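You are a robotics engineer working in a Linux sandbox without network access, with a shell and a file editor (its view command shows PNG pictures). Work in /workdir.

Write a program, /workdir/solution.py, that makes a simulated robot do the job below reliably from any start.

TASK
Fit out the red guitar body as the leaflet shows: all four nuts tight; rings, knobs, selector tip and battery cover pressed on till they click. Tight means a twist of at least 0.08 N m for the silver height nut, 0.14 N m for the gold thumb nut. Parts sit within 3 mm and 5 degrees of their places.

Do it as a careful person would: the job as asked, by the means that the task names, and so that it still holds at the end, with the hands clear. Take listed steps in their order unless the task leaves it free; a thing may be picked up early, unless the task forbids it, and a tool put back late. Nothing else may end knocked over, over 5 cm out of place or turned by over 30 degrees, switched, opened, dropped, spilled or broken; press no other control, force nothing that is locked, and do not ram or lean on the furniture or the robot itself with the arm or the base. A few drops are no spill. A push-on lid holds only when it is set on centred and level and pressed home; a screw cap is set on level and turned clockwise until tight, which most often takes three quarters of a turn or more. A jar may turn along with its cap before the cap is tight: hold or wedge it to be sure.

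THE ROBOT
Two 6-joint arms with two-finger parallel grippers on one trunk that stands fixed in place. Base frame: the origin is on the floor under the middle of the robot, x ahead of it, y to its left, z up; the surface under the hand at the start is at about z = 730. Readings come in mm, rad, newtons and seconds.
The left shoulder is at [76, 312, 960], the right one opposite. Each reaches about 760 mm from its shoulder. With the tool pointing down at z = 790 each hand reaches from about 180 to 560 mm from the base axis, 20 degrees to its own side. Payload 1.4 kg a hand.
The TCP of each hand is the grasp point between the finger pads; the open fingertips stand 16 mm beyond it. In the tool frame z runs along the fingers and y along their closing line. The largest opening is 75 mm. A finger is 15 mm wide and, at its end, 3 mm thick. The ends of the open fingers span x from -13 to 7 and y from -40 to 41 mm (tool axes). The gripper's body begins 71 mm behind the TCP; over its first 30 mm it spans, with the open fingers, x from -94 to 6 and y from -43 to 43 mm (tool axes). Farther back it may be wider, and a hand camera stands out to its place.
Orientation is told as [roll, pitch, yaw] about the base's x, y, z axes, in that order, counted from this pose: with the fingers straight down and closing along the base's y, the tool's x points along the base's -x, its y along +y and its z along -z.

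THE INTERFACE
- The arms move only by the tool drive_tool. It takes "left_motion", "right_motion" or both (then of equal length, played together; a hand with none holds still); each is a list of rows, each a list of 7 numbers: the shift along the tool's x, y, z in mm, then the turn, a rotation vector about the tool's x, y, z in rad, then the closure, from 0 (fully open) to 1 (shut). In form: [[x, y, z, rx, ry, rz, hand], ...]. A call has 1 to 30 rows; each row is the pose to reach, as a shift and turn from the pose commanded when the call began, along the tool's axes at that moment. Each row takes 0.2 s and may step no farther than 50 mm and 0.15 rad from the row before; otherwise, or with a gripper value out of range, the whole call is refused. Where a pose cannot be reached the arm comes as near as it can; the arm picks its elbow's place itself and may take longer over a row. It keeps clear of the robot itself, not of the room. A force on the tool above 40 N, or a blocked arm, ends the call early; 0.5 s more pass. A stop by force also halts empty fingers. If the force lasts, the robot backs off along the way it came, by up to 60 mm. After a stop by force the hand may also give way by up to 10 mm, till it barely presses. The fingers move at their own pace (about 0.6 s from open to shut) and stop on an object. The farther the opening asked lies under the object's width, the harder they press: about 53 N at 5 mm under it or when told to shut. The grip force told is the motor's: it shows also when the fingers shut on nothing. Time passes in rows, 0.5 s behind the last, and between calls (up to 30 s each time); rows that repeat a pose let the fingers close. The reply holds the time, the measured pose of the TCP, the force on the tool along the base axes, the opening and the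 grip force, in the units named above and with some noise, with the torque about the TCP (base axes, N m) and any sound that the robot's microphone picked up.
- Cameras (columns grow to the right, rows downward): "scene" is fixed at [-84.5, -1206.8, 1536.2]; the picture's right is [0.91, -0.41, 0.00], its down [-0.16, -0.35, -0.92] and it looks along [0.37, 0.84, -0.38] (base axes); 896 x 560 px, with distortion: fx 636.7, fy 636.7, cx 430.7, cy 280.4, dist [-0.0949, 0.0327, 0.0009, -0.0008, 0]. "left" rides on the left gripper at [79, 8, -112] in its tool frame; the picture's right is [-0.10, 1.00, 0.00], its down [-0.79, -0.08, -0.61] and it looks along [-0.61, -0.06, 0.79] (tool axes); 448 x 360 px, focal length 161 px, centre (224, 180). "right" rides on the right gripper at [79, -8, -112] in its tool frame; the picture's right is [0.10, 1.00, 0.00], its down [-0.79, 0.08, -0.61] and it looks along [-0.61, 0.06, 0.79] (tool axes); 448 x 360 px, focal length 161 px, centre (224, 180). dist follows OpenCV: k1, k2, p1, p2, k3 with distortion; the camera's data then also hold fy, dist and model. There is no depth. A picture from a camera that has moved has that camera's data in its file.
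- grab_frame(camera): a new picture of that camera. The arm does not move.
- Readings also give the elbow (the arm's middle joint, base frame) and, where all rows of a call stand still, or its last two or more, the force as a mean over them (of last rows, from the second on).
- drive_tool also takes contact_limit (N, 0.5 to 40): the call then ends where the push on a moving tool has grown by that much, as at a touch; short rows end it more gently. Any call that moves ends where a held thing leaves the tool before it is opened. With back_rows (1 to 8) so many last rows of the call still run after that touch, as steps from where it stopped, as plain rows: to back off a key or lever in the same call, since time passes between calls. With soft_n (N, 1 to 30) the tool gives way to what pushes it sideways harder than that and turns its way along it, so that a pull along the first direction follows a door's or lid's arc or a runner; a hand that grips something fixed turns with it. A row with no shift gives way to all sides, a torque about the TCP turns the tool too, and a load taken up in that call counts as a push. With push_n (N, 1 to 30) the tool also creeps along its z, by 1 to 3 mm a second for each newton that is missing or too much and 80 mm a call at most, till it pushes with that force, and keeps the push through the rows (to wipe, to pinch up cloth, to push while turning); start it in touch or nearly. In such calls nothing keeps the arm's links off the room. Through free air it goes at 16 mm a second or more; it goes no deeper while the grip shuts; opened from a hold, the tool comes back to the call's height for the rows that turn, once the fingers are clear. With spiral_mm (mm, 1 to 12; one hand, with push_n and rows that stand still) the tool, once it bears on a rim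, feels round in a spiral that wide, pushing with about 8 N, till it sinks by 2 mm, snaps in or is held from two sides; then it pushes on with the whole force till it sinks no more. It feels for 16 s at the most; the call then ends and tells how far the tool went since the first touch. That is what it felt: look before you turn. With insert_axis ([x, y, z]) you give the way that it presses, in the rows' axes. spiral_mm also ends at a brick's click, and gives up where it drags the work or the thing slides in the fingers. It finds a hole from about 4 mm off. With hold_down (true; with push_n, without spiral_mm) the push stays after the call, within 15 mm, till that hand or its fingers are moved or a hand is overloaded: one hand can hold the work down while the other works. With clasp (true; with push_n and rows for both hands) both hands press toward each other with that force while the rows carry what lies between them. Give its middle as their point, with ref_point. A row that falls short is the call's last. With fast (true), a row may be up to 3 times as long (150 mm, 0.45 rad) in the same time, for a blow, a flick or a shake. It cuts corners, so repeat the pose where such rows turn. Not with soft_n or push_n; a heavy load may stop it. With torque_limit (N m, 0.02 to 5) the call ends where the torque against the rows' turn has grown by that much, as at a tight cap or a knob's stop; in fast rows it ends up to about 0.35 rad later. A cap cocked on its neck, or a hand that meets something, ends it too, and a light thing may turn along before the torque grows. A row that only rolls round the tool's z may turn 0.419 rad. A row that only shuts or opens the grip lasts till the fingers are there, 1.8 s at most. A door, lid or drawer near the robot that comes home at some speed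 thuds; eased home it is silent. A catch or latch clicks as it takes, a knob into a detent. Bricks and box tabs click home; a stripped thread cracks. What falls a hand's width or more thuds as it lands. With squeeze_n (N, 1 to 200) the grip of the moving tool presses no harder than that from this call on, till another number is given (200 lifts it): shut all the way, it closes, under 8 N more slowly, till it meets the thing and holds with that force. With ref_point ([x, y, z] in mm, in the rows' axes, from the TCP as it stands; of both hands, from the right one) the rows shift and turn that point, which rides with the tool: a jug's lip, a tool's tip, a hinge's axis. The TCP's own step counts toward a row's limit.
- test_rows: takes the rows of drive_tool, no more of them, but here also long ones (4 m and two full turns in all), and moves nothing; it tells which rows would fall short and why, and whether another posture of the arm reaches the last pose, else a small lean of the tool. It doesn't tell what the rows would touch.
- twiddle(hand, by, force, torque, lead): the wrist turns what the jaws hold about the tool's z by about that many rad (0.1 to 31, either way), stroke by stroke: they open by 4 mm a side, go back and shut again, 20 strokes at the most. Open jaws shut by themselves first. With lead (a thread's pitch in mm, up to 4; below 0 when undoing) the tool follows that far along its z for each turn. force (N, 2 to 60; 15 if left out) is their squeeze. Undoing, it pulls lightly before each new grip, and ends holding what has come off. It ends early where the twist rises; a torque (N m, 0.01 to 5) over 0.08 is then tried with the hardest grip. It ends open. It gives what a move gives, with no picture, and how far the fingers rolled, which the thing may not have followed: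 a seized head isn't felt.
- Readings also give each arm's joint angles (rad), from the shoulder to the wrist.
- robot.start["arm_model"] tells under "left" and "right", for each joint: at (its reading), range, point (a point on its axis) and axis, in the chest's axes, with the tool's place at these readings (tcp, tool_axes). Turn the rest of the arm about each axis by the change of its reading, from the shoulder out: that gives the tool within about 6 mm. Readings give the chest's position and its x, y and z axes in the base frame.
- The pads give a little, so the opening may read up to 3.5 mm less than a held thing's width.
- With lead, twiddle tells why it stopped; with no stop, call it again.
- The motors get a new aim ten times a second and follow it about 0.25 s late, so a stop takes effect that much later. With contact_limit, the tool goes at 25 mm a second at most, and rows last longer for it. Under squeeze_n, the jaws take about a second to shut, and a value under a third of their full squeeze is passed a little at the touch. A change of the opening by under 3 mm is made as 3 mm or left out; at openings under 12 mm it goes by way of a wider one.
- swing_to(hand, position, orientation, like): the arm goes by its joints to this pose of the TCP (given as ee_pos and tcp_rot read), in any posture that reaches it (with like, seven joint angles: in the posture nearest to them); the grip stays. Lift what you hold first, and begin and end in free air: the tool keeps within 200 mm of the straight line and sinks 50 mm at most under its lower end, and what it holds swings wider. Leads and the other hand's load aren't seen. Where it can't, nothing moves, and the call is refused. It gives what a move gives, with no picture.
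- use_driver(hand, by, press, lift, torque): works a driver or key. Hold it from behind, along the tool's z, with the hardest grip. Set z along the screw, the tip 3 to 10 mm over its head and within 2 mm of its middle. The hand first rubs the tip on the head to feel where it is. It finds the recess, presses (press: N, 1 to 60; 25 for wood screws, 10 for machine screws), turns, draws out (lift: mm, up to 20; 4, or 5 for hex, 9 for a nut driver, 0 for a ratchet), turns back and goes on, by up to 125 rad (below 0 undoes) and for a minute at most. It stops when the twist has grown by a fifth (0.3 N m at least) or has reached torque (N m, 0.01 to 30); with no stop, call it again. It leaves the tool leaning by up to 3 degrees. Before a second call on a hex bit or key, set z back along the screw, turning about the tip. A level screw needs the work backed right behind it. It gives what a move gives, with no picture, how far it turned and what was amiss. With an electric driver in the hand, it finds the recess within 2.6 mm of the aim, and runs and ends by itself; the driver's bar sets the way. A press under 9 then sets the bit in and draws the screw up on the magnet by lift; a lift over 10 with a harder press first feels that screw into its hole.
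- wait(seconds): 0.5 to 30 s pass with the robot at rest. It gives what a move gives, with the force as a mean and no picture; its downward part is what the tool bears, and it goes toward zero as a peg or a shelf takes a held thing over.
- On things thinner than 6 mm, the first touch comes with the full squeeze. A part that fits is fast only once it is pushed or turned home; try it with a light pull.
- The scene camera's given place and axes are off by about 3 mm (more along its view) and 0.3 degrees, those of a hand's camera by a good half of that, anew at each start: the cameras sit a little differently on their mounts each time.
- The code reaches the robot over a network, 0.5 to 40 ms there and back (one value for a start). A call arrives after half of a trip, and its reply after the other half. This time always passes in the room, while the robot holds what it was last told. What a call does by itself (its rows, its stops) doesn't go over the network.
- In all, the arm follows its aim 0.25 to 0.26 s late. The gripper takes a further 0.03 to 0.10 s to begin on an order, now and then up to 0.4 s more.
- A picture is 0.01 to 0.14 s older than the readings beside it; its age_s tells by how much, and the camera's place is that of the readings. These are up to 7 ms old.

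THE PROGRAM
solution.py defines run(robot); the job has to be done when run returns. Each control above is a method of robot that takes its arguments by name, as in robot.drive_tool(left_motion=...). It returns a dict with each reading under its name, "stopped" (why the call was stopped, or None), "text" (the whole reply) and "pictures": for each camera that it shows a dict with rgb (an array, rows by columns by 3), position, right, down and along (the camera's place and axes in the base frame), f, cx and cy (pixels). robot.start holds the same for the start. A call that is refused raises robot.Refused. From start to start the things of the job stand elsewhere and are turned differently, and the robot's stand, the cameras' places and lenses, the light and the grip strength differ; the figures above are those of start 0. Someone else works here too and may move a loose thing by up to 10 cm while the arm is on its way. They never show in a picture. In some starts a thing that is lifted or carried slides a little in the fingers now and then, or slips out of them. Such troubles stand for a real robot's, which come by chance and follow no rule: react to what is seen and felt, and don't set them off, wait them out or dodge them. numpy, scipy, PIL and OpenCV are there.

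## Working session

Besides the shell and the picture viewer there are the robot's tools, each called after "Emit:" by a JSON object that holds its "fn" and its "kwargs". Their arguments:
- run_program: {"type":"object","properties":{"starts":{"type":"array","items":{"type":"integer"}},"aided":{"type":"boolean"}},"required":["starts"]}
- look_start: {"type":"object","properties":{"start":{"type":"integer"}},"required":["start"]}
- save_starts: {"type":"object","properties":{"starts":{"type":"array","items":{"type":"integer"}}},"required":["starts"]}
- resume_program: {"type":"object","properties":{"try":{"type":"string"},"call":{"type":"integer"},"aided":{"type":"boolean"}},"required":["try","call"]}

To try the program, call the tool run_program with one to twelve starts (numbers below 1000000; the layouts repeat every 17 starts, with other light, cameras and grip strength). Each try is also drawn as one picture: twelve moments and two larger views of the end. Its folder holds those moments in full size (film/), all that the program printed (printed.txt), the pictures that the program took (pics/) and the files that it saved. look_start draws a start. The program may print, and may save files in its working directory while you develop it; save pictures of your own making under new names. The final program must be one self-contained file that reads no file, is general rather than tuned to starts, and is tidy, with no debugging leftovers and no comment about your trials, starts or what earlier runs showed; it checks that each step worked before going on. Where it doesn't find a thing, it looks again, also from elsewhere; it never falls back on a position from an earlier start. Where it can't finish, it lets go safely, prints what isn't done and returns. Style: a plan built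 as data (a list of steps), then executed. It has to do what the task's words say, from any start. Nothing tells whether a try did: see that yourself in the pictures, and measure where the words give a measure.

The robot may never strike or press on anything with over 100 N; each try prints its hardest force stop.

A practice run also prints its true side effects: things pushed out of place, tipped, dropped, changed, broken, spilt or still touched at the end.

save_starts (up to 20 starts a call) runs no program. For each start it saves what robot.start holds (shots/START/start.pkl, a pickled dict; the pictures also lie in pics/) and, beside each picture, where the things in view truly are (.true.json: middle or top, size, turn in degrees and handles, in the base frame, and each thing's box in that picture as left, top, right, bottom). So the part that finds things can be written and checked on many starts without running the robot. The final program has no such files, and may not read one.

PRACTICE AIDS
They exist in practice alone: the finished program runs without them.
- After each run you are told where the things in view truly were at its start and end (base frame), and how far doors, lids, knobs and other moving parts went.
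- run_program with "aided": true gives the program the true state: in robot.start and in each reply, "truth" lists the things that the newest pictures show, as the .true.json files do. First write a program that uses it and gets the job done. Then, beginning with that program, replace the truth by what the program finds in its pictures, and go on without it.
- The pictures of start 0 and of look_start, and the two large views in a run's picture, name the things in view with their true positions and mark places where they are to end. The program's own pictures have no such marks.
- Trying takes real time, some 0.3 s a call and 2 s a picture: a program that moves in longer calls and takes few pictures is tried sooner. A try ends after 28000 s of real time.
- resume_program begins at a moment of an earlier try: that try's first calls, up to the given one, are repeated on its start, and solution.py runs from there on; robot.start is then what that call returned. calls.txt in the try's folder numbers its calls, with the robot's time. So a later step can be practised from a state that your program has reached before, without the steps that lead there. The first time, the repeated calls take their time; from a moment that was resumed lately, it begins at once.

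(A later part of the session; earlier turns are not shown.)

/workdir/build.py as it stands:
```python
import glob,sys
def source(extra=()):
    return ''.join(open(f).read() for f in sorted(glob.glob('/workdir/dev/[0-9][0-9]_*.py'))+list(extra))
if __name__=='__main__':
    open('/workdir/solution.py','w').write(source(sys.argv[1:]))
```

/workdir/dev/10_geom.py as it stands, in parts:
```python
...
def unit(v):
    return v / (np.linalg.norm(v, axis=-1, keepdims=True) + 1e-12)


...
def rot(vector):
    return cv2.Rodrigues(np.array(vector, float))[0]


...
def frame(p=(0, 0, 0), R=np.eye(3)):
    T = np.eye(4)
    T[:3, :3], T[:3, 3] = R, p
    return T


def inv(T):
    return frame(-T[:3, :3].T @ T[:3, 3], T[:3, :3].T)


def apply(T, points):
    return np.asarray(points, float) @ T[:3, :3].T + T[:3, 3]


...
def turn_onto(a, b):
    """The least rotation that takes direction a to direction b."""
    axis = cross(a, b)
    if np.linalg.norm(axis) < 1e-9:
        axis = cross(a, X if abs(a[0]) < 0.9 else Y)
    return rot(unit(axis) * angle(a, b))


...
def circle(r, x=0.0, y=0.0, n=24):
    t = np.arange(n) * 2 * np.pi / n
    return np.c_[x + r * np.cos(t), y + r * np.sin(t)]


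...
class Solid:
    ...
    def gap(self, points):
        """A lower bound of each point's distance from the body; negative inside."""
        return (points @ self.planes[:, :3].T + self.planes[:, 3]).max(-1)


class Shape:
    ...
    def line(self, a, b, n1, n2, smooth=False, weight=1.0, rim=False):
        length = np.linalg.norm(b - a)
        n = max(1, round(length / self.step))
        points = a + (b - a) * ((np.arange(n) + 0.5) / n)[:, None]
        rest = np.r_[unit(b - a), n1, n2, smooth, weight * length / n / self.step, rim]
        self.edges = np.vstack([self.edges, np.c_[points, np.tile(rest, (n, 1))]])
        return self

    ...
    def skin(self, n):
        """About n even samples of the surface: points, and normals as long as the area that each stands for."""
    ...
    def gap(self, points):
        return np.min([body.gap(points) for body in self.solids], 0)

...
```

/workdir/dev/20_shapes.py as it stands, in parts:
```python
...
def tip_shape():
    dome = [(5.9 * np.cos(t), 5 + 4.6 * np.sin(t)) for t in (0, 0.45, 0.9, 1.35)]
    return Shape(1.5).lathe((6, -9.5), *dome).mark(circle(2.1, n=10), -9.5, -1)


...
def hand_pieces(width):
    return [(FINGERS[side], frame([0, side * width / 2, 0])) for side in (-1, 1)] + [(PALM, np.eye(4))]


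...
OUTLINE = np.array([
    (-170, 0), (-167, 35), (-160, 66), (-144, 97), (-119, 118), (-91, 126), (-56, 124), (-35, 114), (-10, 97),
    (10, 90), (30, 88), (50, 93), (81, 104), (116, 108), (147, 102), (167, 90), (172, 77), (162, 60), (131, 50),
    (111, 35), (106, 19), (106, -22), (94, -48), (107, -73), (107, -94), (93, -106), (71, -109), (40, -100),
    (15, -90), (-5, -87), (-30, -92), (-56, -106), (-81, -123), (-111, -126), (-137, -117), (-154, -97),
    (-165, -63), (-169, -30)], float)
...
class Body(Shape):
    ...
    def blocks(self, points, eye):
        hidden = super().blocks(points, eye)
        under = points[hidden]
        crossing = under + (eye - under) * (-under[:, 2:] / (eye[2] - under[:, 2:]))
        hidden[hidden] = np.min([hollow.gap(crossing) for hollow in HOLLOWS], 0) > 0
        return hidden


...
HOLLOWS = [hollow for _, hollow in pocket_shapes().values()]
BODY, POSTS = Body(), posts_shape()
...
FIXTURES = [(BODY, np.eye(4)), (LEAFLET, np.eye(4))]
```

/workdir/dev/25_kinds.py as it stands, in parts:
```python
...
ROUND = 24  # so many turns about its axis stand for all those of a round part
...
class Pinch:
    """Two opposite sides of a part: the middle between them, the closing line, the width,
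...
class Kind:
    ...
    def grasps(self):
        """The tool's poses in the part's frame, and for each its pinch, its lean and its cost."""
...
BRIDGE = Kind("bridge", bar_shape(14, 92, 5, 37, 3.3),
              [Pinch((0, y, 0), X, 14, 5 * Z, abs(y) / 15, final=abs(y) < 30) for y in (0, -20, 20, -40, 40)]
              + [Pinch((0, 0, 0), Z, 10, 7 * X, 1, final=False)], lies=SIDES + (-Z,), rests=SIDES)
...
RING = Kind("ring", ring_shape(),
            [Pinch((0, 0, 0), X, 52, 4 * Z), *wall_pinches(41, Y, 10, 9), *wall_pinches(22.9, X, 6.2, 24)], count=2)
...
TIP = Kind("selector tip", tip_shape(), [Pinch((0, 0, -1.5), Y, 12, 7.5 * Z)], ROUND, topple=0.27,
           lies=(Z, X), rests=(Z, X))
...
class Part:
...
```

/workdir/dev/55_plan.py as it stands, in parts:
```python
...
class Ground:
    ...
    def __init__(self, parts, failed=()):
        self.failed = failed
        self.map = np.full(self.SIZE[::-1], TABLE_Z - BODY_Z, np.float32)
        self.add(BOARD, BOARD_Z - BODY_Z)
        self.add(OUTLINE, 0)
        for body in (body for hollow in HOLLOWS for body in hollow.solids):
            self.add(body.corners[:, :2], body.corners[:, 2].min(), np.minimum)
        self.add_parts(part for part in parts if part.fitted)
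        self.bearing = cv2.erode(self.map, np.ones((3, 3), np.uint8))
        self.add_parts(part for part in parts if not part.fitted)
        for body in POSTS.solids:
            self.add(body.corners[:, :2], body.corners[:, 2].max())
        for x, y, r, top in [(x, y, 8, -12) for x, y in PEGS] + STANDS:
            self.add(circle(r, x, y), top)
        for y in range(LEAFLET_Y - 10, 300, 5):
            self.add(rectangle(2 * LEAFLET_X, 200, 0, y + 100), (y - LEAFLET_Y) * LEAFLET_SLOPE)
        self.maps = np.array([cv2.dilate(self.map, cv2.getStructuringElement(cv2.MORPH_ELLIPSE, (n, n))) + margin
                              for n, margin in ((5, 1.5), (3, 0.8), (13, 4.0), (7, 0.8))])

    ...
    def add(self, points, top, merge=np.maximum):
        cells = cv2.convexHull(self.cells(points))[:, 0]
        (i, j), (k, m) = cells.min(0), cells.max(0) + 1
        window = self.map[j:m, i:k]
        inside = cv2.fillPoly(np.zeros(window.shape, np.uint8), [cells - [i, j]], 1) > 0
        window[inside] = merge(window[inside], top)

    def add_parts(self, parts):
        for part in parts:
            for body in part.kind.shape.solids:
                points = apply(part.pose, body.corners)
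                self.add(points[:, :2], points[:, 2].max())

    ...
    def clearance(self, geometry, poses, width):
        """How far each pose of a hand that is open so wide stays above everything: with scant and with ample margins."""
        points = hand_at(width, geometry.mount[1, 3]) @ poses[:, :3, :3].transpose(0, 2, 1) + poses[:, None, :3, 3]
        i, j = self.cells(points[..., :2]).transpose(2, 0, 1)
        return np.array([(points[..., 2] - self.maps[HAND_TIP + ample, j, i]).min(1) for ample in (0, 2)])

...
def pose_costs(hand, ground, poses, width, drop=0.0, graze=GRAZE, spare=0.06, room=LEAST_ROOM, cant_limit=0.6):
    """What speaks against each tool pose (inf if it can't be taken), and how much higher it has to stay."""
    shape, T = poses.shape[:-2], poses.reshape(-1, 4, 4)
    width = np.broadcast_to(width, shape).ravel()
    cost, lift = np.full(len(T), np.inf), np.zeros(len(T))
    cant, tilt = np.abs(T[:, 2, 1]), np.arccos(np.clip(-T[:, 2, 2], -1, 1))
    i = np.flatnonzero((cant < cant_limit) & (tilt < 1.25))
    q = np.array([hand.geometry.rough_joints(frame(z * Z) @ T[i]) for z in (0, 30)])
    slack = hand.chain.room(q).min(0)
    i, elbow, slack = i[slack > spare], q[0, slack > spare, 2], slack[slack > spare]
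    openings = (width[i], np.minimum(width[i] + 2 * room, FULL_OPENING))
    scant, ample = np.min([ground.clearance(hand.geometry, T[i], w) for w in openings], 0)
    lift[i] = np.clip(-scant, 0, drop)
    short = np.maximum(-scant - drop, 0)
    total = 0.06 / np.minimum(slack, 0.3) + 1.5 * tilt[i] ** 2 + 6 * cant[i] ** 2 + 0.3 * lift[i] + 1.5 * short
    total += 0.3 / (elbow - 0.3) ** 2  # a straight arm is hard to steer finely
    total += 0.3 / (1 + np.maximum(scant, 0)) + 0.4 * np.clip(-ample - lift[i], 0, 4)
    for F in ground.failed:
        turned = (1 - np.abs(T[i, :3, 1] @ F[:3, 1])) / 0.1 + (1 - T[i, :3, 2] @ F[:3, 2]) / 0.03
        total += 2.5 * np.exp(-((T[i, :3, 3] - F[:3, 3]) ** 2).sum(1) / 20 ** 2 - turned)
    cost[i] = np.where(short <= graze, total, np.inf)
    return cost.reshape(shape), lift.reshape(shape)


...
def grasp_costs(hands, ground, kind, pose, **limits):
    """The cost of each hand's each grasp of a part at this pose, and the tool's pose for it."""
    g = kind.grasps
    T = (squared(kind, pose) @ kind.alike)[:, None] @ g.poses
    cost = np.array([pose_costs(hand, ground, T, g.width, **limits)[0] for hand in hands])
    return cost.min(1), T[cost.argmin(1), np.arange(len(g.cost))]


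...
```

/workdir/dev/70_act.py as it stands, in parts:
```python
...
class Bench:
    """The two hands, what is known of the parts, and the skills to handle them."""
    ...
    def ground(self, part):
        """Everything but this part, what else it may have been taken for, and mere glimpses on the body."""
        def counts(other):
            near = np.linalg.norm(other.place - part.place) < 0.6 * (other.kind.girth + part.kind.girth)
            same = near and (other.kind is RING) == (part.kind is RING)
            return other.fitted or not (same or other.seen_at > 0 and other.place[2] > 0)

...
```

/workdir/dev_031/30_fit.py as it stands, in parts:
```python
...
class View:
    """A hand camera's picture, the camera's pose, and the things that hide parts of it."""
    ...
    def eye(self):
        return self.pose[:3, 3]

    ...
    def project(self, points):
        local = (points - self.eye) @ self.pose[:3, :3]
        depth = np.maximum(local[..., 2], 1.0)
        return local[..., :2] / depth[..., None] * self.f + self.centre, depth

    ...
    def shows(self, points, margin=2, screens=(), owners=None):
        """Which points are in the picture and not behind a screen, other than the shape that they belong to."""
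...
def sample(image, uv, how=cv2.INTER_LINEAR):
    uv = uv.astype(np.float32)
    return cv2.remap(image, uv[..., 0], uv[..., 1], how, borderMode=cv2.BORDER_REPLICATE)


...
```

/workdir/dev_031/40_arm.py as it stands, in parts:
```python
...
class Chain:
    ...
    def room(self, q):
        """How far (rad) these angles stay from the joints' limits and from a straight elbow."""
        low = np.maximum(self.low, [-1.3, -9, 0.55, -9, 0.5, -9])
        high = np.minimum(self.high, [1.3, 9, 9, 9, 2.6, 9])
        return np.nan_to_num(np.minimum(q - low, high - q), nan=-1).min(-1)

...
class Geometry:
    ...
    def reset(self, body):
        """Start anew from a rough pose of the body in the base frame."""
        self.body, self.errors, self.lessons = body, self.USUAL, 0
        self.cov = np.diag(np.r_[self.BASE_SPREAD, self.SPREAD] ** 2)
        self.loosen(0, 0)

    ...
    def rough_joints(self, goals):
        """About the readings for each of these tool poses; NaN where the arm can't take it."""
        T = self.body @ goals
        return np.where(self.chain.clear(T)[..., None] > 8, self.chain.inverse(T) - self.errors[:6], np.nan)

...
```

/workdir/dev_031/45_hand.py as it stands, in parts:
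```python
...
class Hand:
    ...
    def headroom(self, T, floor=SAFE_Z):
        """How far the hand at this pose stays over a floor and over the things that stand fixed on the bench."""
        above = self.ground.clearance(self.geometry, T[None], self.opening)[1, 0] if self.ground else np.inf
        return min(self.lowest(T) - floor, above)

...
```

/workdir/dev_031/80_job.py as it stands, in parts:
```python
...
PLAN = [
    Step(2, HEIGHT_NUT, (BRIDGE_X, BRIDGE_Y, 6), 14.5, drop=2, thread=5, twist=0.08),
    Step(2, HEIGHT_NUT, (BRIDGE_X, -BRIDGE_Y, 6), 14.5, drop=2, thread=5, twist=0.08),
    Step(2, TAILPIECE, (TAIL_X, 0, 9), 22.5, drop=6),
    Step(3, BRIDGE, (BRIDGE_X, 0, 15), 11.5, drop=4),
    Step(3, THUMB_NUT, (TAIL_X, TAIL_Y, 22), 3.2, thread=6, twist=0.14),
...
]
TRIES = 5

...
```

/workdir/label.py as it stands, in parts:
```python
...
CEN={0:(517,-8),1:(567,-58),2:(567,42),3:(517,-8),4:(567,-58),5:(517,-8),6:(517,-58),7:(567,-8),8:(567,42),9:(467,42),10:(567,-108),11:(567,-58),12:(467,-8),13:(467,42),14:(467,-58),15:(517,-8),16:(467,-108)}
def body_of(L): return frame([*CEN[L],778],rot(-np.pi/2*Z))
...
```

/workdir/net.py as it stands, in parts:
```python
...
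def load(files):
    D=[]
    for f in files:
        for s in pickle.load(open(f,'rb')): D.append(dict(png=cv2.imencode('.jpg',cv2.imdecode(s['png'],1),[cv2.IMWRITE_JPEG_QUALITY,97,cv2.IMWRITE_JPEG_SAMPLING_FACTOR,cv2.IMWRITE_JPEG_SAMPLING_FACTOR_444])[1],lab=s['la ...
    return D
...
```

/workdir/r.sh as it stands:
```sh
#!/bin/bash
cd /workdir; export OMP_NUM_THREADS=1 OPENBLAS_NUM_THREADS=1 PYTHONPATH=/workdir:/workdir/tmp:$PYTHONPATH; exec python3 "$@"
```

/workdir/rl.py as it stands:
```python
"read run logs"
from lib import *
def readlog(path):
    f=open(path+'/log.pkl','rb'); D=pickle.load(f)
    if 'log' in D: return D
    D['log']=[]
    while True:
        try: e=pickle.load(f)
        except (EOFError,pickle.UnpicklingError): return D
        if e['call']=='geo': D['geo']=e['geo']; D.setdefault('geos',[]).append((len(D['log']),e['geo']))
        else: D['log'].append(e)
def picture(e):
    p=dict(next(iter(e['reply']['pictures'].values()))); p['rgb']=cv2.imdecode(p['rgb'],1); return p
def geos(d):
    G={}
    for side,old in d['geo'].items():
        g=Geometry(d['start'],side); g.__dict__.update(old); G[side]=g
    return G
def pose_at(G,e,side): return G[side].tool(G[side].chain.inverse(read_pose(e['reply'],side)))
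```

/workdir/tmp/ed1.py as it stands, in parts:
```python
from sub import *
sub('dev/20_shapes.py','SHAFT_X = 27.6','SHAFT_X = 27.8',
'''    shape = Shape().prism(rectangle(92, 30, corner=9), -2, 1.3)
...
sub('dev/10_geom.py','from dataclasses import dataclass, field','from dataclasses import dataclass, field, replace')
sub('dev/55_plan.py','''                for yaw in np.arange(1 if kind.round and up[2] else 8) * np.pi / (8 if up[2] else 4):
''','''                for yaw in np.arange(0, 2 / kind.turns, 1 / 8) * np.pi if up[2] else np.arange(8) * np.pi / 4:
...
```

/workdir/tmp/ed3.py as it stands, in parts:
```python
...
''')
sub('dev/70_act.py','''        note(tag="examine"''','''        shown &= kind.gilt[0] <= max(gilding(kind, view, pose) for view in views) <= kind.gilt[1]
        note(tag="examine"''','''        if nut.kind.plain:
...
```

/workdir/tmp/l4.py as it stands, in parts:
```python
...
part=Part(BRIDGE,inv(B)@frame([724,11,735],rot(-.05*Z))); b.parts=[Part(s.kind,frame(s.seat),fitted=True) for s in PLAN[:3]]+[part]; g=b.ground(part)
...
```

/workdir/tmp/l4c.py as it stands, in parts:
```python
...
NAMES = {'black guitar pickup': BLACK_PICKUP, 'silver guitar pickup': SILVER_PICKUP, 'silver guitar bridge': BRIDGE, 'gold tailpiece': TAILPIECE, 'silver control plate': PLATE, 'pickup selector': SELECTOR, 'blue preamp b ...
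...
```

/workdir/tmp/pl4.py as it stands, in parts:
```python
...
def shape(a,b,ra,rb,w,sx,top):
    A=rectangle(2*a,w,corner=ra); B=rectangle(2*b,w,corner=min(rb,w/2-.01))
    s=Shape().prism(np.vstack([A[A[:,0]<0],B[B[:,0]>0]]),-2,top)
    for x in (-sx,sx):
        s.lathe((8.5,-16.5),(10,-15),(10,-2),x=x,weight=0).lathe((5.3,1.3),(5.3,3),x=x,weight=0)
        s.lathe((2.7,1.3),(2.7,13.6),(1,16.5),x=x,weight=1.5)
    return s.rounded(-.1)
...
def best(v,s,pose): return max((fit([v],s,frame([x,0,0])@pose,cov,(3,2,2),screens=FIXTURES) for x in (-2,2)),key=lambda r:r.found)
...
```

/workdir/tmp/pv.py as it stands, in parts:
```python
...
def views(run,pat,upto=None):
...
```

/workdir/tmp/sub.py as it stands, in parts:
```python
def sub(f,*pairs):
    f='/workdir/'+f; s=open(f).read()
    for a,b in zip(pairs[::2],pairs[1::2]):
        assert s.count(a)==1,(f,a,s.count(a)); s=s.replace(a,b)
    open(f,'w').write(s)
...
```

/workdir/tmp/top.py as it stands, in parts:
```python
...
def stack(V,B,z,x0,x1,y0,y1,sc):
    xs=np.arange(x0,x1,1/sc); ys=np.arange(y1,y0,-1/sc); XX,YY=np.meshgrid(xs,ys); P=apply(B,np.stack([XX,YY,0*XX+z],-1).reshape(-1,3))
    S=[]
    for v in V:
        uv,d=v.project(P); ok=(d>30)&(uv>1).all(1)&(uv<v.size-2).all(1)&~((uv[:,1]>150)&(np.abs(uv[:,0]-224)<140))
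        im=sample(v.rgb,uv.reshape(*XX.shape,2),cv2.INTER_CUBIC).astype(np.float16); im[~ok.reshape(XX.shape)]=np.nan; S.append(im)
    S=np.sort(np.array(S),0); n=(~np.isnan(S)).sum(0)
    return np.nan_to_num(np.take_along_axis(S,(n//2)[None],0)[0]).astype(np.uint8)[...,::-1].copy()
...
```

View /workdir/tmp/a.png

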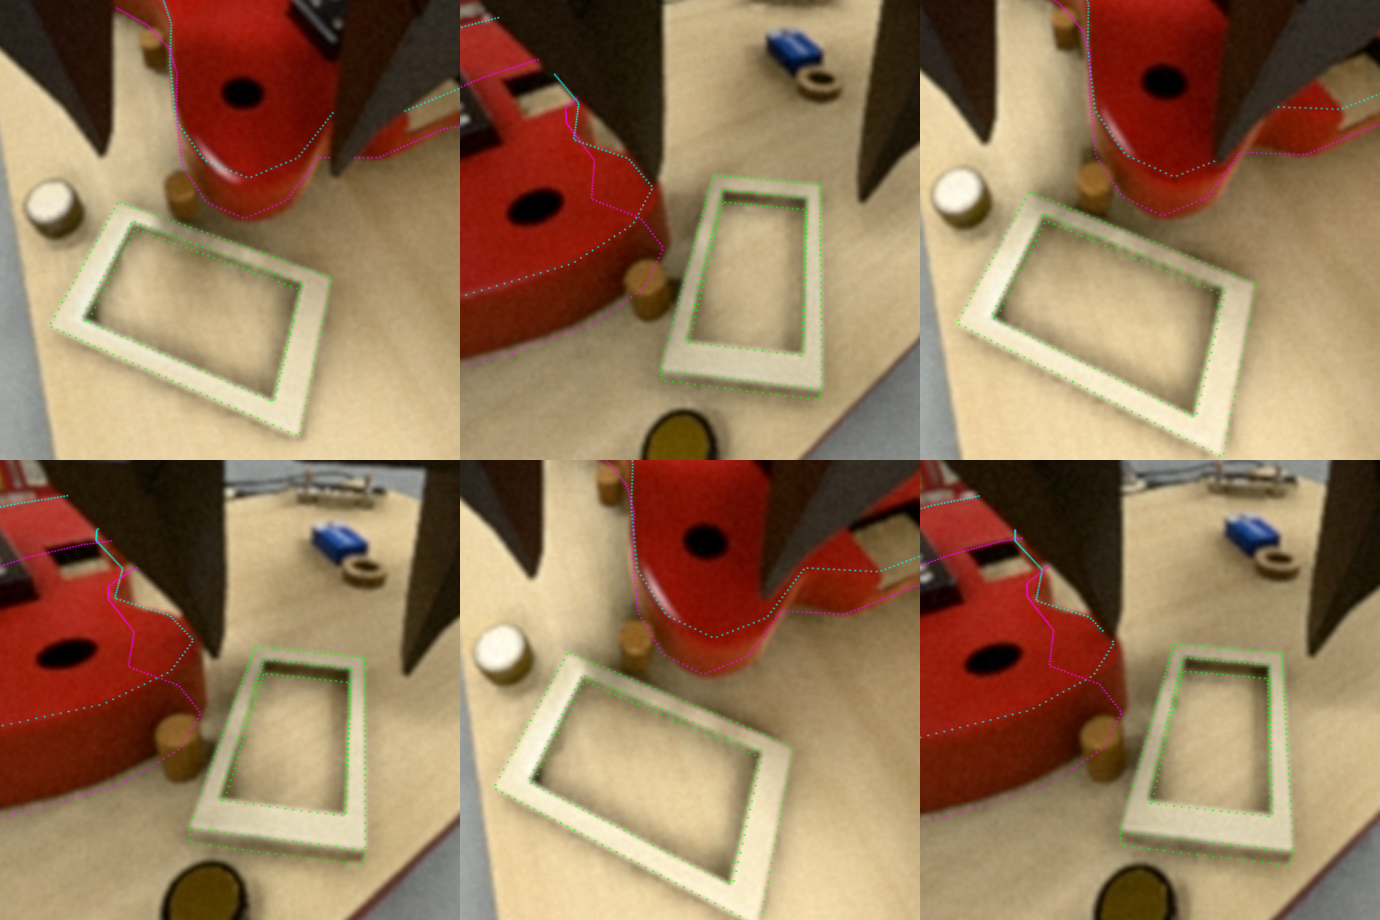

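```bash
cd /workdir; cat > tmp/ed4.py <<'EOF'
from sub import *
sub('dev/55_plan.py','''        self.add_parts(part for part in parts if not part.fitted)
''','''        self.add_parts(part for part in parts if not part.fitted)
        for a, b in zip(OUTLINE, np.roll(OUTLINE, -1, 0)):
            self.add(np.vstack([circle(2.5, *a, 8), circle(2.5, *b, 8)]), 0)
''','total += 2.5 * np.exp(','total += 4 * np.exp(')
sub('dev/80_job.py','TRIES = 5','TRIES = 8')
EOF
./r.sh tmp/ed4.py; tmp/sec.sh 031_start149 "selector tip" "knob" 140 | head -24; tmp/sec.sh 031_start150 "battery t" "selector t" 170 | head -40; cat tmp/l4c.py
```

```text
selector tip t 2403 call 1105 real 1331 cpu 106
 seen [0.37] [0.8] [101.5 171.9 -42. ] T90 err [1.1 -1. 0. ] trueT 90
 plan inf take inf onward 2.9 stops 0
 seen [0.71] [0.88] [101.2 171.2 -42. ] T90 err [0.8 -1.7 0. ] trueT 90
 plan inf take inf onward 2.9 stops 0
 slide by [150. 0. 0.] right tilt 47
 miss [-2.2 1.4 0.7] z -19.5 F [-8.2, -2.1, 6.9] w 0.0
 miss [3.8 -5.3 -11. ] z -31.2 F [8.9, 3.7, -2.6] w 0.0
 miss [2.8 -6.2 -11. ] z -31.3 F [8.9, 2.9, -1.8] w 0.0
 miss [1.8 -8.8 -10.7] z -31.0 F [7.2, 3.5, -1.4] w 0.0
 miss [0.2 -9.6 -10.8] z -31.1 F [2.9, 1.7, -1.9] w 0.0
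 seen [0.58] [0.82] [112.6 173.5 -42. ] T90 err [0.2 0.6 0. ] trueT 89
 plan inf take inf onward 2.9 stops 0
 seen [0.76] [0.79] [112.3 173.6 -42. ] T90 err [-0.1 0.7 0. ] trueT 89
 plan inf take inf onward 2.9 stops 0
 slide by [70. 0. 0.] right tilt 45
 miss [0.5 0.1 0.6] z -19.4 F [1.3, 0.1, 5.1] w 0.0
 miss [3. -6.7 -11.2] z -31.3 F [8.9, 5.0, -0.5] w 0.0
 miss [-0.9 -7.2 -11.4] z -31.4 F [6.7, 3.5, -0.9] w 0.0
 seen [0.76] [0.72] [117.3 170.3 -38.5] T0 err [1. -2.6 3.5] trueT 89
 plan 14.3 take 3.6 onward 2.9 stops 63
 seen [0.69, 0.25] [0.8, 0.79] [116.5 173.4 -42. ] T90 err [0.2 0.5 0. ] trueT 89
 plan inf take inf onward 2.9 stops 0
 seen [0.65] [0.81] [116.1 173. -42. ] T90 err [-0.3 0.1 0. ] trueT 89
battery t 2671 call 1178 real 1660 cpu 176
 seen [0.35] [0.59] [385.2 152.5 -32.3] T121 err [-1.1 -1.4 1.7] trueT 50
 plan 37.5 take 4.2 onward 13.0 stops 160
 seen [0.21, 0.41] [0.37, 0.53] [382.3 156.6 -32.9] T41 err [-4.1 2.7 1.1] trueT 50
 plan 26.4 take 2.9 onward 13.0 stops 160
 right tilt 34 final False opening 66 miss [-0.6 0.1 -0.4]
 width 47.4 of 48.0
 load 0.37 found 39/34 value -0.71 gain 0.22 moved 1.8 err [-1.1 2. 0.2] trueT 48
 put at [-210. -108. -36.] tilt 57 slant 14 lift 0.0 miss [-1.2 1.4 3.6]
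 seen [1.07] [0.82] [-209.5 -112.9 -27.5] T0 err [0.2 -0.8 0.5] trueT 0
 plan 15.2 take 1.0 onward 12.9 stops 160
 seen [1.07, -1.25] [0.81, 0.06] [-209.6 -112.8 -27.5] T0 err [69. 19.3 0.5] trueT 0
 seen [-0.11] [0.45] [-231.7 -149.1 -23.3] T90 err [46.9 -17. 4.7] trueT 0
 seen [-0.17] [0.43] [-266.4 -125.9 -21.1] T91 err [12.2 6.2 6.9] trueT 0
 seen [1.14] [0.81] [-278.9 -132.6 -27.5] T0 err [-0.2 -0.5 0.5] trueT 0
 plan inf take inf onward 12.9 stops 0
 seen [1.1] [0.78] [-278.6 -133.2 -27.5] T0 err [0. -1.1 0.5] trueT 0
 plan inf take inf onward 12.9 stops 0
 TROUBLE there is no room to take the battery | 
 seen [1.1] [0.85] [-278.9 -132.7 -27.5] T0 err [-0.3 -0.6 0.5] trueT 0
 plan inf take inf onward 12.9 stops 0
 seen [1.15] [0.83] [-279.3 -132.7 -27.5] T0 err [-0.6 -0.6 0.5] trueT 0
 plan 15.2 take 1.0 onward 12.9 stops 160
 seen [1.14, 0.94] [0.83, 0.81] [-279.2 -132.5 -27.5] T0 err [-0.5 -0.4 0.5] trueT 0
 left tilt 30 final True opening 44 miss [-1. 1.2 0.4]
 width 24.9 of 26.0
 TROUBLE the hand was stopped | row 6 held thing left the tool
 lost the load
 seen [1.14] [0.81] [-279.7 -136.3 -27.5] T0 err [-0. -0.2 0.5] trueT 0
 plan 15.2 take 1.0 onward 12.9 stops 160
 seen [1.13, 0.95] [0.81, 0.81] [-279.7 -136.1 -27.5] T0 err [-0.1 -0. 0.5] trueT 0
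 left tilt 30 final True opening 44 miss [0.1 -0.3 -0.1]
 width 24.9 of 26.0
 load 0.75 found 54/57 value 0.68 gain 0.05 moved 1.3 err [0.1 0.3 0.5] trueT 0
 fitting at tilt 31 lift 7.2
 load 0.76 found 65/57 value 0.94 gain 0.01 moved 0.7 err [0.6 -0.9 1.5] trueT 0
 load 0.72 found 62/60 value 0.87 gain 0.00 moved 0.2 err [-0.5 -0.7 1.3] trueT 1
 dab 0 aim [0. 0.] top 22.5 landed [0.2 0.1 21. ] now [-0.8 0. 13. ]
 sink left 1.5 z 14.2 F [6.0, -1.5, -1.0] w 24.9
 inspect 0.78/0.86 found 48/55 like 0.96 off [0.9 -0.7 0.3 0. 0. -0.3] true [-87.6 87.9 -14. ] yaw -90.0 T 0
from l4 import *
import json
NAMES = {'black guitar pickup': BLACK_PICKUP, 'silver guitar pickup': SILVER_PICKUP, 'silver guitar bridge': BRIDGE, 'gold tailpiece': TAILPIECE, 'silver control plate': PLATE, 'pickup selector': SELECTOR, 'blue preamp battery': BATTERY, 'cream pickup ring': RING, 'silver height nut': HEIGHT_NUT, 'gold thumb nut': THUMB_NUT, 'black control knob': KNOB, 'orange selector tip': TIP, 'black battery cover': COVER}
P=pickle.load(open('/workdir/data/poses.pkl','rb'))
for k,T in P.items():
    if k[0]==4 and NAMES.get(k[1]) not in (None,BRIDGE,TAILPIECE,HEIGHT_NUT): b.parts.append(Part(NAMES[k[1]],T)); print(k[1],T[:3,3].round(),k[-1])
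step=PLAN[3]
for i in range(9):
    t=time.time(); g=b.ground(part); m=plan_move(b.hands,g,part,step,step.goal())
    if m: print('move',m.hand.side,m.final,m.tool[:3,2]); break
    p=plan_slide(b.hands,g,part)
    if p is None: print('none'); break
    s,h,T=p; print(part.place.round(),s.round(),h.side,T[:3,3].round(),T[:3,2],h.geometry.rough_joints(T),'clear %.1f'%g.clearance(h.geometry,T[None],0.)[0,0],'%.0fs'%(time.time()-t),flush=True); part.pose=frame(s)@part.pose
```

```bash
cd /workdir; cat tmp/l4.py; cat tmp/l4d.py | head -30; cat tmp/net5.txt; python3 - <<'EOF'
import pickle
P=pickle.load(open('/workdir/data/poses.pkl','rb'))
for k,T in P.items():
    if T is not None and T[1,3]>140 and abs(T[0,3])<330: print(k[0],k[1],T[:3,3].round(),k[-2:],end=' | ')
EOF
```

```text
from rl import *
class R: pass
r=R(); r.start=pickle.load(open('/workdir/shots/4/start.pkl','rb')); b=Bench(r)
B=frame([567,-58,778],rot(-np.pi/2*Z))@frame([-1.35,-.9,0])
for h in b.hands: h.geometry.reset(B)
part=Part(BRIDGE,inv(B)@frame([724,11,735],rot(-.05*Z))); b.parts=[Part(s.kind,frame(s.seat),fitted=True) for s in PLAN[:3]]+[part]; g=b.ground(part)
print(part.place)
tips = np.array([[-7.5, 0, 16], [0, 0, 16], [7, 0, 16]])
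if __name__=='__main__':
  Rs=Rotation.random(150000,random_state=1).as_matrix(); Rs=Rs[Rs[:,2,2]<-.2]
  for h in b.hands:
    for y in (-42,-30,-15,0,15,30,42):
        point=apply(part.pose,[0,y,5]); tip=tips[(Rs[:,2]@tips.T+[.5,0,.5]).argmin(1)]
        T=np.tile(np.eye(4),(len(Rs),1,1)); T[:,:3,:3]=Rs; T[:,:3,3]=point+Z-(Rs@tip[...,None])[...,0]
        c=pose_costs(h,g,T,0.,room=0,cant_limit=.99)[0]; i=c.argmin()
        print(h.side,y,point.round(),np.isfinite(c).sum(),c.min().round(1),'z',T[i,:3,2],'y',T[i,:3,1],'q',h.geometry.rough_joints(T[i]))
import sys; sys.path.insert(0,'/workdir/tmp')
from pv import *
V=views('031_start140','bridge'); p=np.array([-67.6,157.9,-43]); pose=frame(p,rot(np.radians(87)*Z))
seen=[];ims=[]
for v in V:
    vis=v.shows(apply(pose,BRIDGE.skin[BRIDGE.skin[:,2]>4.9]),2,FIXTURES[:1]).mean()
    if vis>.3 and not any(np.linalg.norm(v.eye-e)<25 for e in seen):
        seen.append(v.eye); im=cv2.resize(v.rgb[...,::-1],None,fx=4,fy=4,interpolation=cv2.INTER_CUBIC); r=75*v.f/v.project(p)[1]
        c=cut(im,v,p,r,4,300); cv2.putText(c,'%d %s d%.0f vis %.1f'%(v.n,v.side[0],np.linalg.norm(v.eye-p),vis),(2,12),0,.45,(0,255,255),1); ims.append((np.linalg.norm(v.eye-p),c)); print(v.n,v.eye.round(),vis)
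print(len(V),len(ims))
montage([c for _,c in sorted(ims,key=lambda a:a[0])[:15]],5,'tmp/a.png')
100 9s loss 0.0895 up 0.115 
1000 89s loss 0.2547 up 0.141 
0 cream pickup ring [-295.  141.  -31.] (76, 1) | 1 pickup selector [248. 157. -27.] (132, 0) | 2 silver control plate [322. 147. -23.] (-177, 11) | 3 silver control plate [281. 164. -23.] (-25, 39) | 4 black control knob [243. 172. -38.] (-79, 89) | 4 silver guitar bridge [-69. 157. -43.] (-3, 0) | 5 cream pickup ring [-301.  161.  -31.] (-61, 1) | 6 silver control plate [310. 158. -24.] (-167, 13) | 7 black control knob [249. 155. -38.] (-104, 88) | 8 black control knob [240. 163. -40.] (-89, 0) | 9 gold thumb nut [-198.  156.  -42.] (94, 0) | 9 silver control plate [303. 148. -24.] (120, 13) | 13 orange selector tip [100. 170. -41.] (-91, 90) | 14 silver height nut [-267.  162.  -40.] (29, 151) | 
```

```bash
cd /workdir; cat > tmp/ed5.py <<'EOF'
from sub import *
sub('dev/20_shapes.py','''        hidden[hidden] = np.min([hollow.gap(crossing) for hollow in HOLLOWS], 0) > 0
''','''        hidden[hidden] = np.min([np.maximum(hollow.gap(crossing), hollow.gap(under) - 4) for hollow in HOLLOWS], 0) > 0
''')
sub('dev/70_act.py','''            same = near and (other.kind is RING) == (part.kind is RING)
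''','''            same = near and (other.kind is RING) == (part.kind is RING) or other.kind is part.kind and part.kind.count == 1
''')
EOF
./r.sh tmp/ed5.py; cat > tmp/l4e.py <<'EOF'
from l4 import *
top=apply(part.pose,BRIDGE.skin[BRIDGE.skin[:,2]>4.9]); tgt=part.place+5*Z
N=400000; rng=np.random.default_rng(0)
for h in b.hands:
    h.ground=b.bare
    q=rng.uniform(h.chain.low+.1,h.chain.high-.1,(N,6)); out=tgt-h.shoulder
    Rs=Rotation.random(N,random_state=1).as_matrix(); Rs=Rs[Rs[:,2,2]<-.1]
    T=np.tile(np.eye(4),(len(Rs),1,1)); T[:,:3,:3]=Rs
    d=rng.uniform(150,330,len(Rs)); ray=unit(np.c_[rng.uniform(-1.1,1.1,len(Rs)),rng.uniform(-.9,.9,len(Rs)),np.ones(len(Rs))])
    M=h.geometry.mount; loc=M[:3,3]+d[:,None]*ray@M[:3,:3].T
    T[:,:3,3]=tgt-(Rs@loc[...,None])[...,0]
    ok=h.chain.room(h.geometry.rough_joints(T))>.08; T,d,ray=T[ok],d[ok],ray[ok]; eye=(T@M)[:,:3,3]
    ok=(eye[:,2]>60)&(T[:,2,3]>20); T,d,ray,eye=T[ok],d[ok],ray[ok],eye[ok]; print(h.side,len(T)); n=0
    for i in np.argsort(d):
        if BODY.blocks(top[::4],eye[i]).mean()>.1 or h.headroom(T[i],5)<0: continue
        v=View(dict(rgb=np.zeros((360,448,3),np.uint8),f=161,cx=224,cy=180),T[i]@M,[(s,T[i]@l) for s,l in hand_pieces(75)])
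        if v.shows(top,10).mean()>.9:
            print('d %.0f'%d[i],'eye',eye[i].round(),'uv',v.project(tgt)[0].round(),'z',T[i,:3,2],'x',T[i,:3,0],'tcp',T[i,:3,3].round(),'room %.2f'%h.chain.room(h.geometry.rough_joints(T[i]))); n+=1
            if n>7: break
EOF
./r.sh tmp/l4e.py; ./r.sh tmp/l4c.py 2>&1 | tail -9 | cut -c1-220
```

```text
[-67.65 157.9  -43.  ]
left 2428
d 153 eye [ 31. 102.  65.] uv [368. 155.] z [-0.38  0.92 -0.11] x [ 0.92  0.38 -0.04] tcp [-85. 176.  64.] room 0.10
d 154 eye [-183.  182.   62.] uv [101. 142.] z [ 0.89  0.4  -0.2 ] x [-0.44  0.85 -0.29] tcp [-48. 158.  56.] room 0.18
d 161 eye [ 5. 68. 75.] uv [357. 125.] z [-0.24  0.96 -0.14] x [0.97 0.25 0.02] tcp [-99. 157.  64.] room 0.31
d 162 eye [-176.  129.   80.] uv [149.  80.] z [ 0.71  0.49 -0.5 ] x [-0.69  0.59 -0.41] tcp [-41. 132.  49.] room 0.24
d 169 eye [-189.  173.   79.] uv [129. 108.] z [ 0.92  0.23 -0.32] x [-0.31  0.93 -0.2 ] tcp [-63. 124.  52.] room 0.11
d 170 eye [-172.  118.   90.] uv [103. 175.] z [ 0.45  0.86 -0.22] x [-0.89  0.46 -0.03] tcp [-51. 178.  61.] room 0.23
d 172 eye [-190.   98.   67.] uv [136.  81.] z [ 0.72  0.64 -0.28] x [-0.69  0.63 -0.35] tcp [-54. 117.  57.] room 0.66
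d 173 eye [-18.  62.  97.] uv [315.  98.] z [-0.14  0.89 -0.44] x [0.99 0.16 0.02] tcp [-112.  152.   52.] room 0.19
right 2180
d 150 eye [-127.   81.   77.] uv [ 77. 133.] z [ 0.11  0.97 -0.21] x [-0.99  0.11  0.01] tcp [-36. 183.  60.] room 0.29
d 161 eye [-128.   69.   82.] uv [ 89. 104.] z [ 0.38  0.91 -0.18] x [-0.9   0.4   0.15] tcp [-13. 140.  57.] room 0.10
d 161 eye [-68.  71.  97.] uv [ 95. 115.] z [-0.22  0.92 -0.32] x [-0.96 -0.14  0.24] tcp [-15. 188.  49.] room 0.21
d 167 eye [ 47. 133.  80.] uv [350. 125.] z [-0.82  0.55 -0.16] x [ 0.57  0.82 -0.09] tcp [-89. 129.  62.] room 0.48
d 172 eye [ 22. 115. 102.] uv [337.  88.] z [-0.64  0.64 -0.43] x [ 0.76  0.61 -0.22] tcp [-109.  135.   64.] room 0.28
d 174 eye [ 70. 135.  65.] uv [290.  74.] z [-0.81  0.42 -0.41] x [ 0.59  0.55 -0.59] tcp [-67. 132.  60.] room 0.22
d 174 eye [-137.   81.  102.] uv [ 79. 116.] z [ 0.17  0.93 -0.32] x [-0.99  0.15 -0.06] tcp [-40. 176.  78.] room 0.23
d 175 eye [ 35. 141. 102.] uv [361. 158.] z [-0.81  0.57 -0.16] x [0.56 0.82 0.09] tcp [-98. 140.  70.] room 0.30
silver control plate [363. -49. -20.] 0
silver guitar pickup [-303.  -31.  -23.] 0
[-68. 158. -43.] [-150.    0.    0.] left [-115.  150.  -25.] [ 0.68  0.5  -0.54] [ 0.28  1.47  0.62  0.16  1.03 -1.13] clear -3.1 7s
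[-218.  158.  -43.] [-150.    0.    0.] left [-217.  150.  -23.] [ 0.34  0.7  -0.62] [ 0.19  1.3   0.89  0.07  1.36 -0.51] clear 5.9 1s
[-368.  158.  -43.] [-70.   0.   0.] left [-366.  150.  -23.] [ 0.21  0.75 -0.63] [-0.05  1.24  1.    0.04  1.32 -0.49] clear 2.1 2s
[-438.  158.  -43.] [-20.   0.   0.] left [-436.  149.  -23.] [ 0.06  0.81 -0.59] [-0.15  1.23  1.06 -0.08  1.4  -0.27] clear 2.2 5s
[-458.  158.  -43.] [-130.  -75.    0.] left [-455.  150.  -23.] [-0.03  0.79 -0.61] [-0.16  1.25  0.99 -0.02  1.47 -0.16] clear 5.9 1s
[-588.   83.  -43.] [  75. -130.    0.] left [-583.   78.  -22.] [-0.25  0.65 -0.71] [-0.37  1.16  1.1   0.11  1.57 -0.02] clear 9.2 2s
move left True [-0.5   0.02 -0.87]
```

```bash
cd /workdir; cat tmp/pv.py | head -30; cat > tmp/l4f.py <<'EOF'
from pv import *
V=views('031_start140','bridge'); s=2.
xs,ys=np.meshgrid(np.arange(-640,60,1/s),np.arange(290,60,-1/s)); out=[]
P=np.stack([xs,ys,np.full_like(xs,-44)],-1); best=np.zeros(xs.shape); im=np.zeros(xs.shape+(3,),np.uint8)
for v in V[::2]:
    sub=P[::8,::8]; ok=v.shows(sub.reshape(-1,3),4,FIXTURES[:1]).reshape(sub.shape[:2]); d=np.linalg.norm(sub-v.eye,axis=2); w=ok*(v.eye[2]+44)/d**2.5
    w=cv2.resize(cv2.erode(w,None),None,fx=8,fy=8,interpolation=cv2.INTER_NEAREST)[:xs.shape[0],:xs.shape[1]]; m=w>best
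    im[m]=sample(v.rgb,v.project(P)[0])[m]; best[m]=w[m]
im=np.ascontiguousarray(im[...,::-1])
for x in range(-600,60,50): cv2.putText(im,str(x),(int((x+640)*s)-10,12),0,.4,(0,255,255),1); cv2.line(im,(int((x+640)*s),14),(int((x+640)*s),22),(0,255,255))
for y in range(100,290,50): cv2.putText(im,str(y),(2,int((290-y)*s)+4),0,.4,(0,255,255),1)
cv2.imwrite('tmp/a.png',im)
EOF
./r.sh tmp/l4f.py; python3 - <<'EOF'
import json,glob
for f in glob.glob('/workdir/shots/4/pics/*.true.json'):
    d=json.load(open(f)); d=d if isinstance(d,list) else d.get('things',d)
    for t in d:
        if any(k in t['name'] for k in ('plug','lead','leaf','board','cable')): print({k:v for k,v in t.items() if k!='box'})
EOF
```

```text
"pv.py RUN 'step-regex' x y z radius [n] : crops of the pictures of a step round a spot -> tmp/a.png"
from rl import *
import re
def views(run,pat,upto=None):
    d=readlog('/workdir/runs/'+run); G=geos(d); snaps=d['geos']; pose={}; width={}; on=False; out=[]
    for at,e in enumerate(d['log']):
        if e.get('tag')=='say' and not e['text'].startswith(' '): on=bool(re.match(pat,e['text']))
        for side in G:
            if 'reply' in e and side+'_width' in e['reply']: width[side]=e['reply'][side+'_width']; pose[side]=read_pose(e['reply'],side)
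        if on and e['call']=='grab_frame':
            side=e['args']['camera']; g=G[side]; g.__dict__.update(next((s for s in snaps if s[0]>at),snaps[-1])[1][side])
            q=g.chain.inverse(pose[side]); T=g.tool(q)
            v=View(picture(e),T@g.mount,[(sh,T@l) for sh,l in hand_pieces(width[side])]); v.tool=T; v.n=e['n']; v.e=e; v.g=g; v.q=q; v.side=side; out.append(v)
    return out
if __name__=='__main__':
    p=np.array(sys.argv[3:6],float); r=float(sys.argv[6]); n=int(sys.argv[7]) if len(sys.argv)>7 else 12; ims=[]
    for v in views(sys.argv[1],sys.argv[2]):
        if np.linalg.norm(v.eye-p)<260 and v.shows(p[None],5)[0] and len(ims)<n:
            im=cv2.resize(v.rgb[...,::-1],None,fx=4,fy=4,interpolation=cv2.INTER_CUBIC); c=cut(im,v,p,r*v.f/v.project(p)[1],4,240); cv2.putText(c,str(v.n),(2,12),0,.45,(0,255,255),1); ims.append(c)
    montage(ims,6,'tmp/a.png')
```

View /workdir/tmp/a.png

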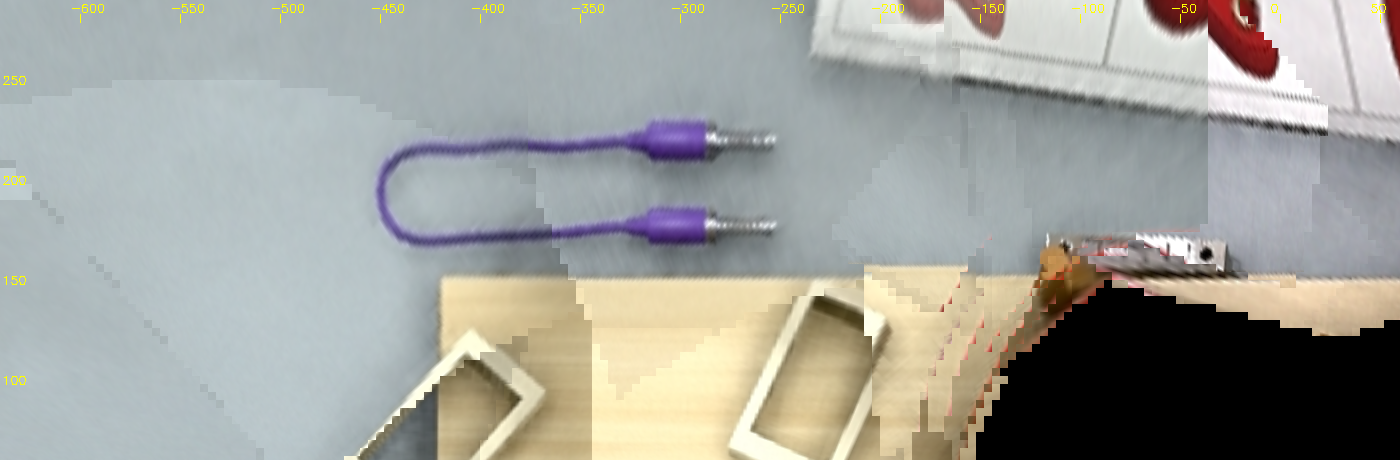

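```bash
cd /workdir; cat > tmp/lf.py <<'EOF'
from label import *
names=set(); out={}
for f in sorted(glob.glob('/workdir/runs/03[01]_start*'))+glob.glob('/workdir/runs/028_start8[5-8]'):
    L=int(f.split('start')[1])%17
    if L in out: continue
    out[L]={}; fh=open(f+'/log.pkl','rb')
    for i in range(400):
        e=pickle.load(fh)
        for t in (e.get('reply') or {}).get('truth') or []:
            if t['name'] not in NAMES and 'guitar body' not in t['name']: out[L][t['name'],round(t['centre'][0]/30)]=t
for L in sorted(out): print(L,CEN[L],'; '.join('%s %s y%s %s'%(t['name'][-12:],apply(inv(body_of(L)),t['centre']).round().astype(int).tolist(),t.get('yaw'),t.get('size') if L==4 else '') for t in out[L].values() if 'centre' in t)[:330])
EOF
./r.sh tmp/lf.py; cat tmp/net5.txt
```

```text
0 (517, -8) 
1 (567, -58) k power lead [384, 194, -45] yNone ; k power plug [272, 173, -42] y0.0 ; k power plug [272, 215, -42] y0.0 ; r work board [2, -21, -32] y-90.0 ; e patch lead [-388, 194, -45] yNone 
2 (567, 42) r work board [2, -21, -32] y-90.0 ; itar leaflet [-7, 301, 85] y-82.0 ; k power plug [272, 173, -41] y-2.0 ; e patch lead [-388, 194, -45] yNone ; le jack plug [-280, 173, -42] y-180.0 ; le jack plug [-280, 215, -42] y180.0 ; k power plug [272, 215, -42] y0.0 ; k power lead [384, 194, -46] yNone 
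3 (517, -8) k power lead [383, 194, -45] yNone ; k power plug [271, 172, -42] y0.0 ; e patch lead [-388, 194, -45] yNone 
4 (567, -58) 
5 (517, -8) r work board [2, -21, -32] y-90.0 ; e patch lead [-388, 194, -45] yNone ; le jack plug [-280, 173, -42] y-180.0 ; itar leaflet [12, 297, 85] y-89.0 ; k power lead [384, 194, -45] yNone ; k power plug [272, 173, -42] y0.0 ; k power plug [272, 215, -42] y0.0 
6 (517, -58) r work board [2, -21, -32] y-90.0 ; k power lead [384, 193, -45] yNone ; k power plug [271, 172, -42] y-2.0 
7 (567, -8) k power lead [383, 194, -45] yNone ; k power plug [271, 173, -42] y0.0 ; e patch lead [-388, 194, -45] yNone 
8 (567, 42) r work board [2, -21, -32] y-90.0 ; e patch lead [-388, 194, -45] yNone ; le jack plug [-280, 173, -42] y-180.0 
9 (467, 42) le jack plug [-280, 173, -42] y180.0 
10 (567, -108) r work board [2, -21, -32] y-90.0 ; e patch lead [-388, 194, -45] yNone ; k power lead [384, 194, -45] yNone ; k power plug [272, 173, -42] y0.0 ; k power plug [272, 215, -42] y0.0 
11 (567, -58) r work board [2, -21, -32] y-90.0 ; e patch lead [-388, 194, -45] yNone ; le jack plug [-280, 173, -42] y-180.0 ; le jack plug [-280, 215, -42] y180.0 ; itar leaflet [20, 316, 85] y-94.0 ; k power plug [272, 173, -42] y0.0 ; k power lead [384, 194, -45] yNone ; k power plug [272, 215, -42] y0.0 
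12 (467, -8) e patch lead [-388, 194, -45] yNone 
13 (467, 42) 
14 (467, -58) 
15 (517, -8) k power lead [384, 194, -45] yNone ; k power plug [272, 173, -42] y0.0 
16 (467, -108) 
100 9s loss 0.0895 up 0.115 
1000 89s loss 0.2547 up 0.141 
5000 449s loss 0.2613 up 0.114 
```

```bash
cd /workdir; cat > tmp/lf.py <<'EOF'
from label import *
import json
for L in range(17):
    ts={}
    for f in glob.glob(f'/workdir/shots/{L}/**/*.true.json',recursive=True):
        d=json.load(open(f)); d=d if isinstance(d,list) else next(v for v in d.values() if isinstance(v,list))
        for t in d:
            if 'leaf' in t['name']: ts=t
    if ts: print(L,CEN[L],apply(inv(body_of(L)),ts['centre']).round().astype(int).tolist(),ts.get('yaw'),ts.get('size'),ts.get('tilt'))
EOF
./r.sh tmp/lf.py; cat > tmp/l13.py <<'EOF'
from rl import *
import lib
class R: pass
r=R(); r.start=pickle.load(open('/workdir/shots/13/start.pkl','rb')); b=Bench(r)
B=frame([467,42,778],rot(-np.pi/2*Z))@frame([-1.35,-.9,0])
for h in b.hands: h.geometry.reset(B)
P=pickle.load(open('/workdir/data/poses.pkl','rb')); T=[T for k,T in P.items() if k[0]==13 and 'tip' in k[1]][0]; print(T)
T=frame([101.4,171.5,-42],turn_onto(Z,unit(T[:3,2]*[1,1,0])))
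TIP2=Kind("selector tip", tip_shape(), [Pinch((0, 0, -1.5), Y, 12, 7.5 * Z),Pinch((0,0,0),Z,19,4*X,2,False),Pinch((0,0,0),-Z,19,4*X,2,False)], ROUND, topple=0.27,lies=(Z, X), rests=(Z, X))
for ly in (198,225,260):
  lib.LEAFLET_Y=ly
  for K in (TIP,TIP2):
    part=Part(K,T); b.parts=[Part(s.kind,frame(s.seat),fitted=True) for s in PLAN[:14]]+[part]; g=b.ground(part)
    c,tools=grasp_costs(b.hands,g,K,T,graze=8); c=c+K.grasps.cost; h,j=np.unravel_index(c.argmin(),c.shape)
    print(ly,len(K.grasps.cost),c.min(1),K.grasps.width[j],tools[h,j][:3,2],tools[h,j][:3,0],g.clearance(b.hands[h].geometry,tools[h,j][None],K.grasps.width[j]+9).ravel())
EOF
./r.sh tmp/l13.py
```

```text
[[  0.03   1.    -0.03 100.13]
 [ -0.01  -0.03  -1.   169.65]
 [ -1.     0.03   0.01 -40.97]
 [  0.     0.     0.     1.  ]]
198 632 [ inf 8.72] 12.0 [ 0.02  0.61 -0.79] [-0.02 -0.79 -0.61] [-2.05 -4.55]
198 1512 [ inf 8.72] 12.0 [ 0.02  0.61 -0.79] [-0.02 -0.79 -0.61] [-2.05 -4.55]
225 632 [ inf 7.58] 12.0 [-0.21  0.51 -0.84] [-0.15 -0.86 -0.48] [-1.06 -1.06]
225 1512 [ inf 7.58] 12.0 [-0.21  0.51 -0.84] [-0.15 -0.86 -0.48] [-1.06 -1.06]
260 632 [ inf 7.58] 12.0 [-0.21  0.51 -0.84] [-0.15 -0.86 -0.48] [-1.06 -1.06]
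260 1512 [ inf 7.58] 12.0 [-0.21  0.51 -0.84] [-0.15 -0.86 -0.48] [-1.06 -1.06]
```

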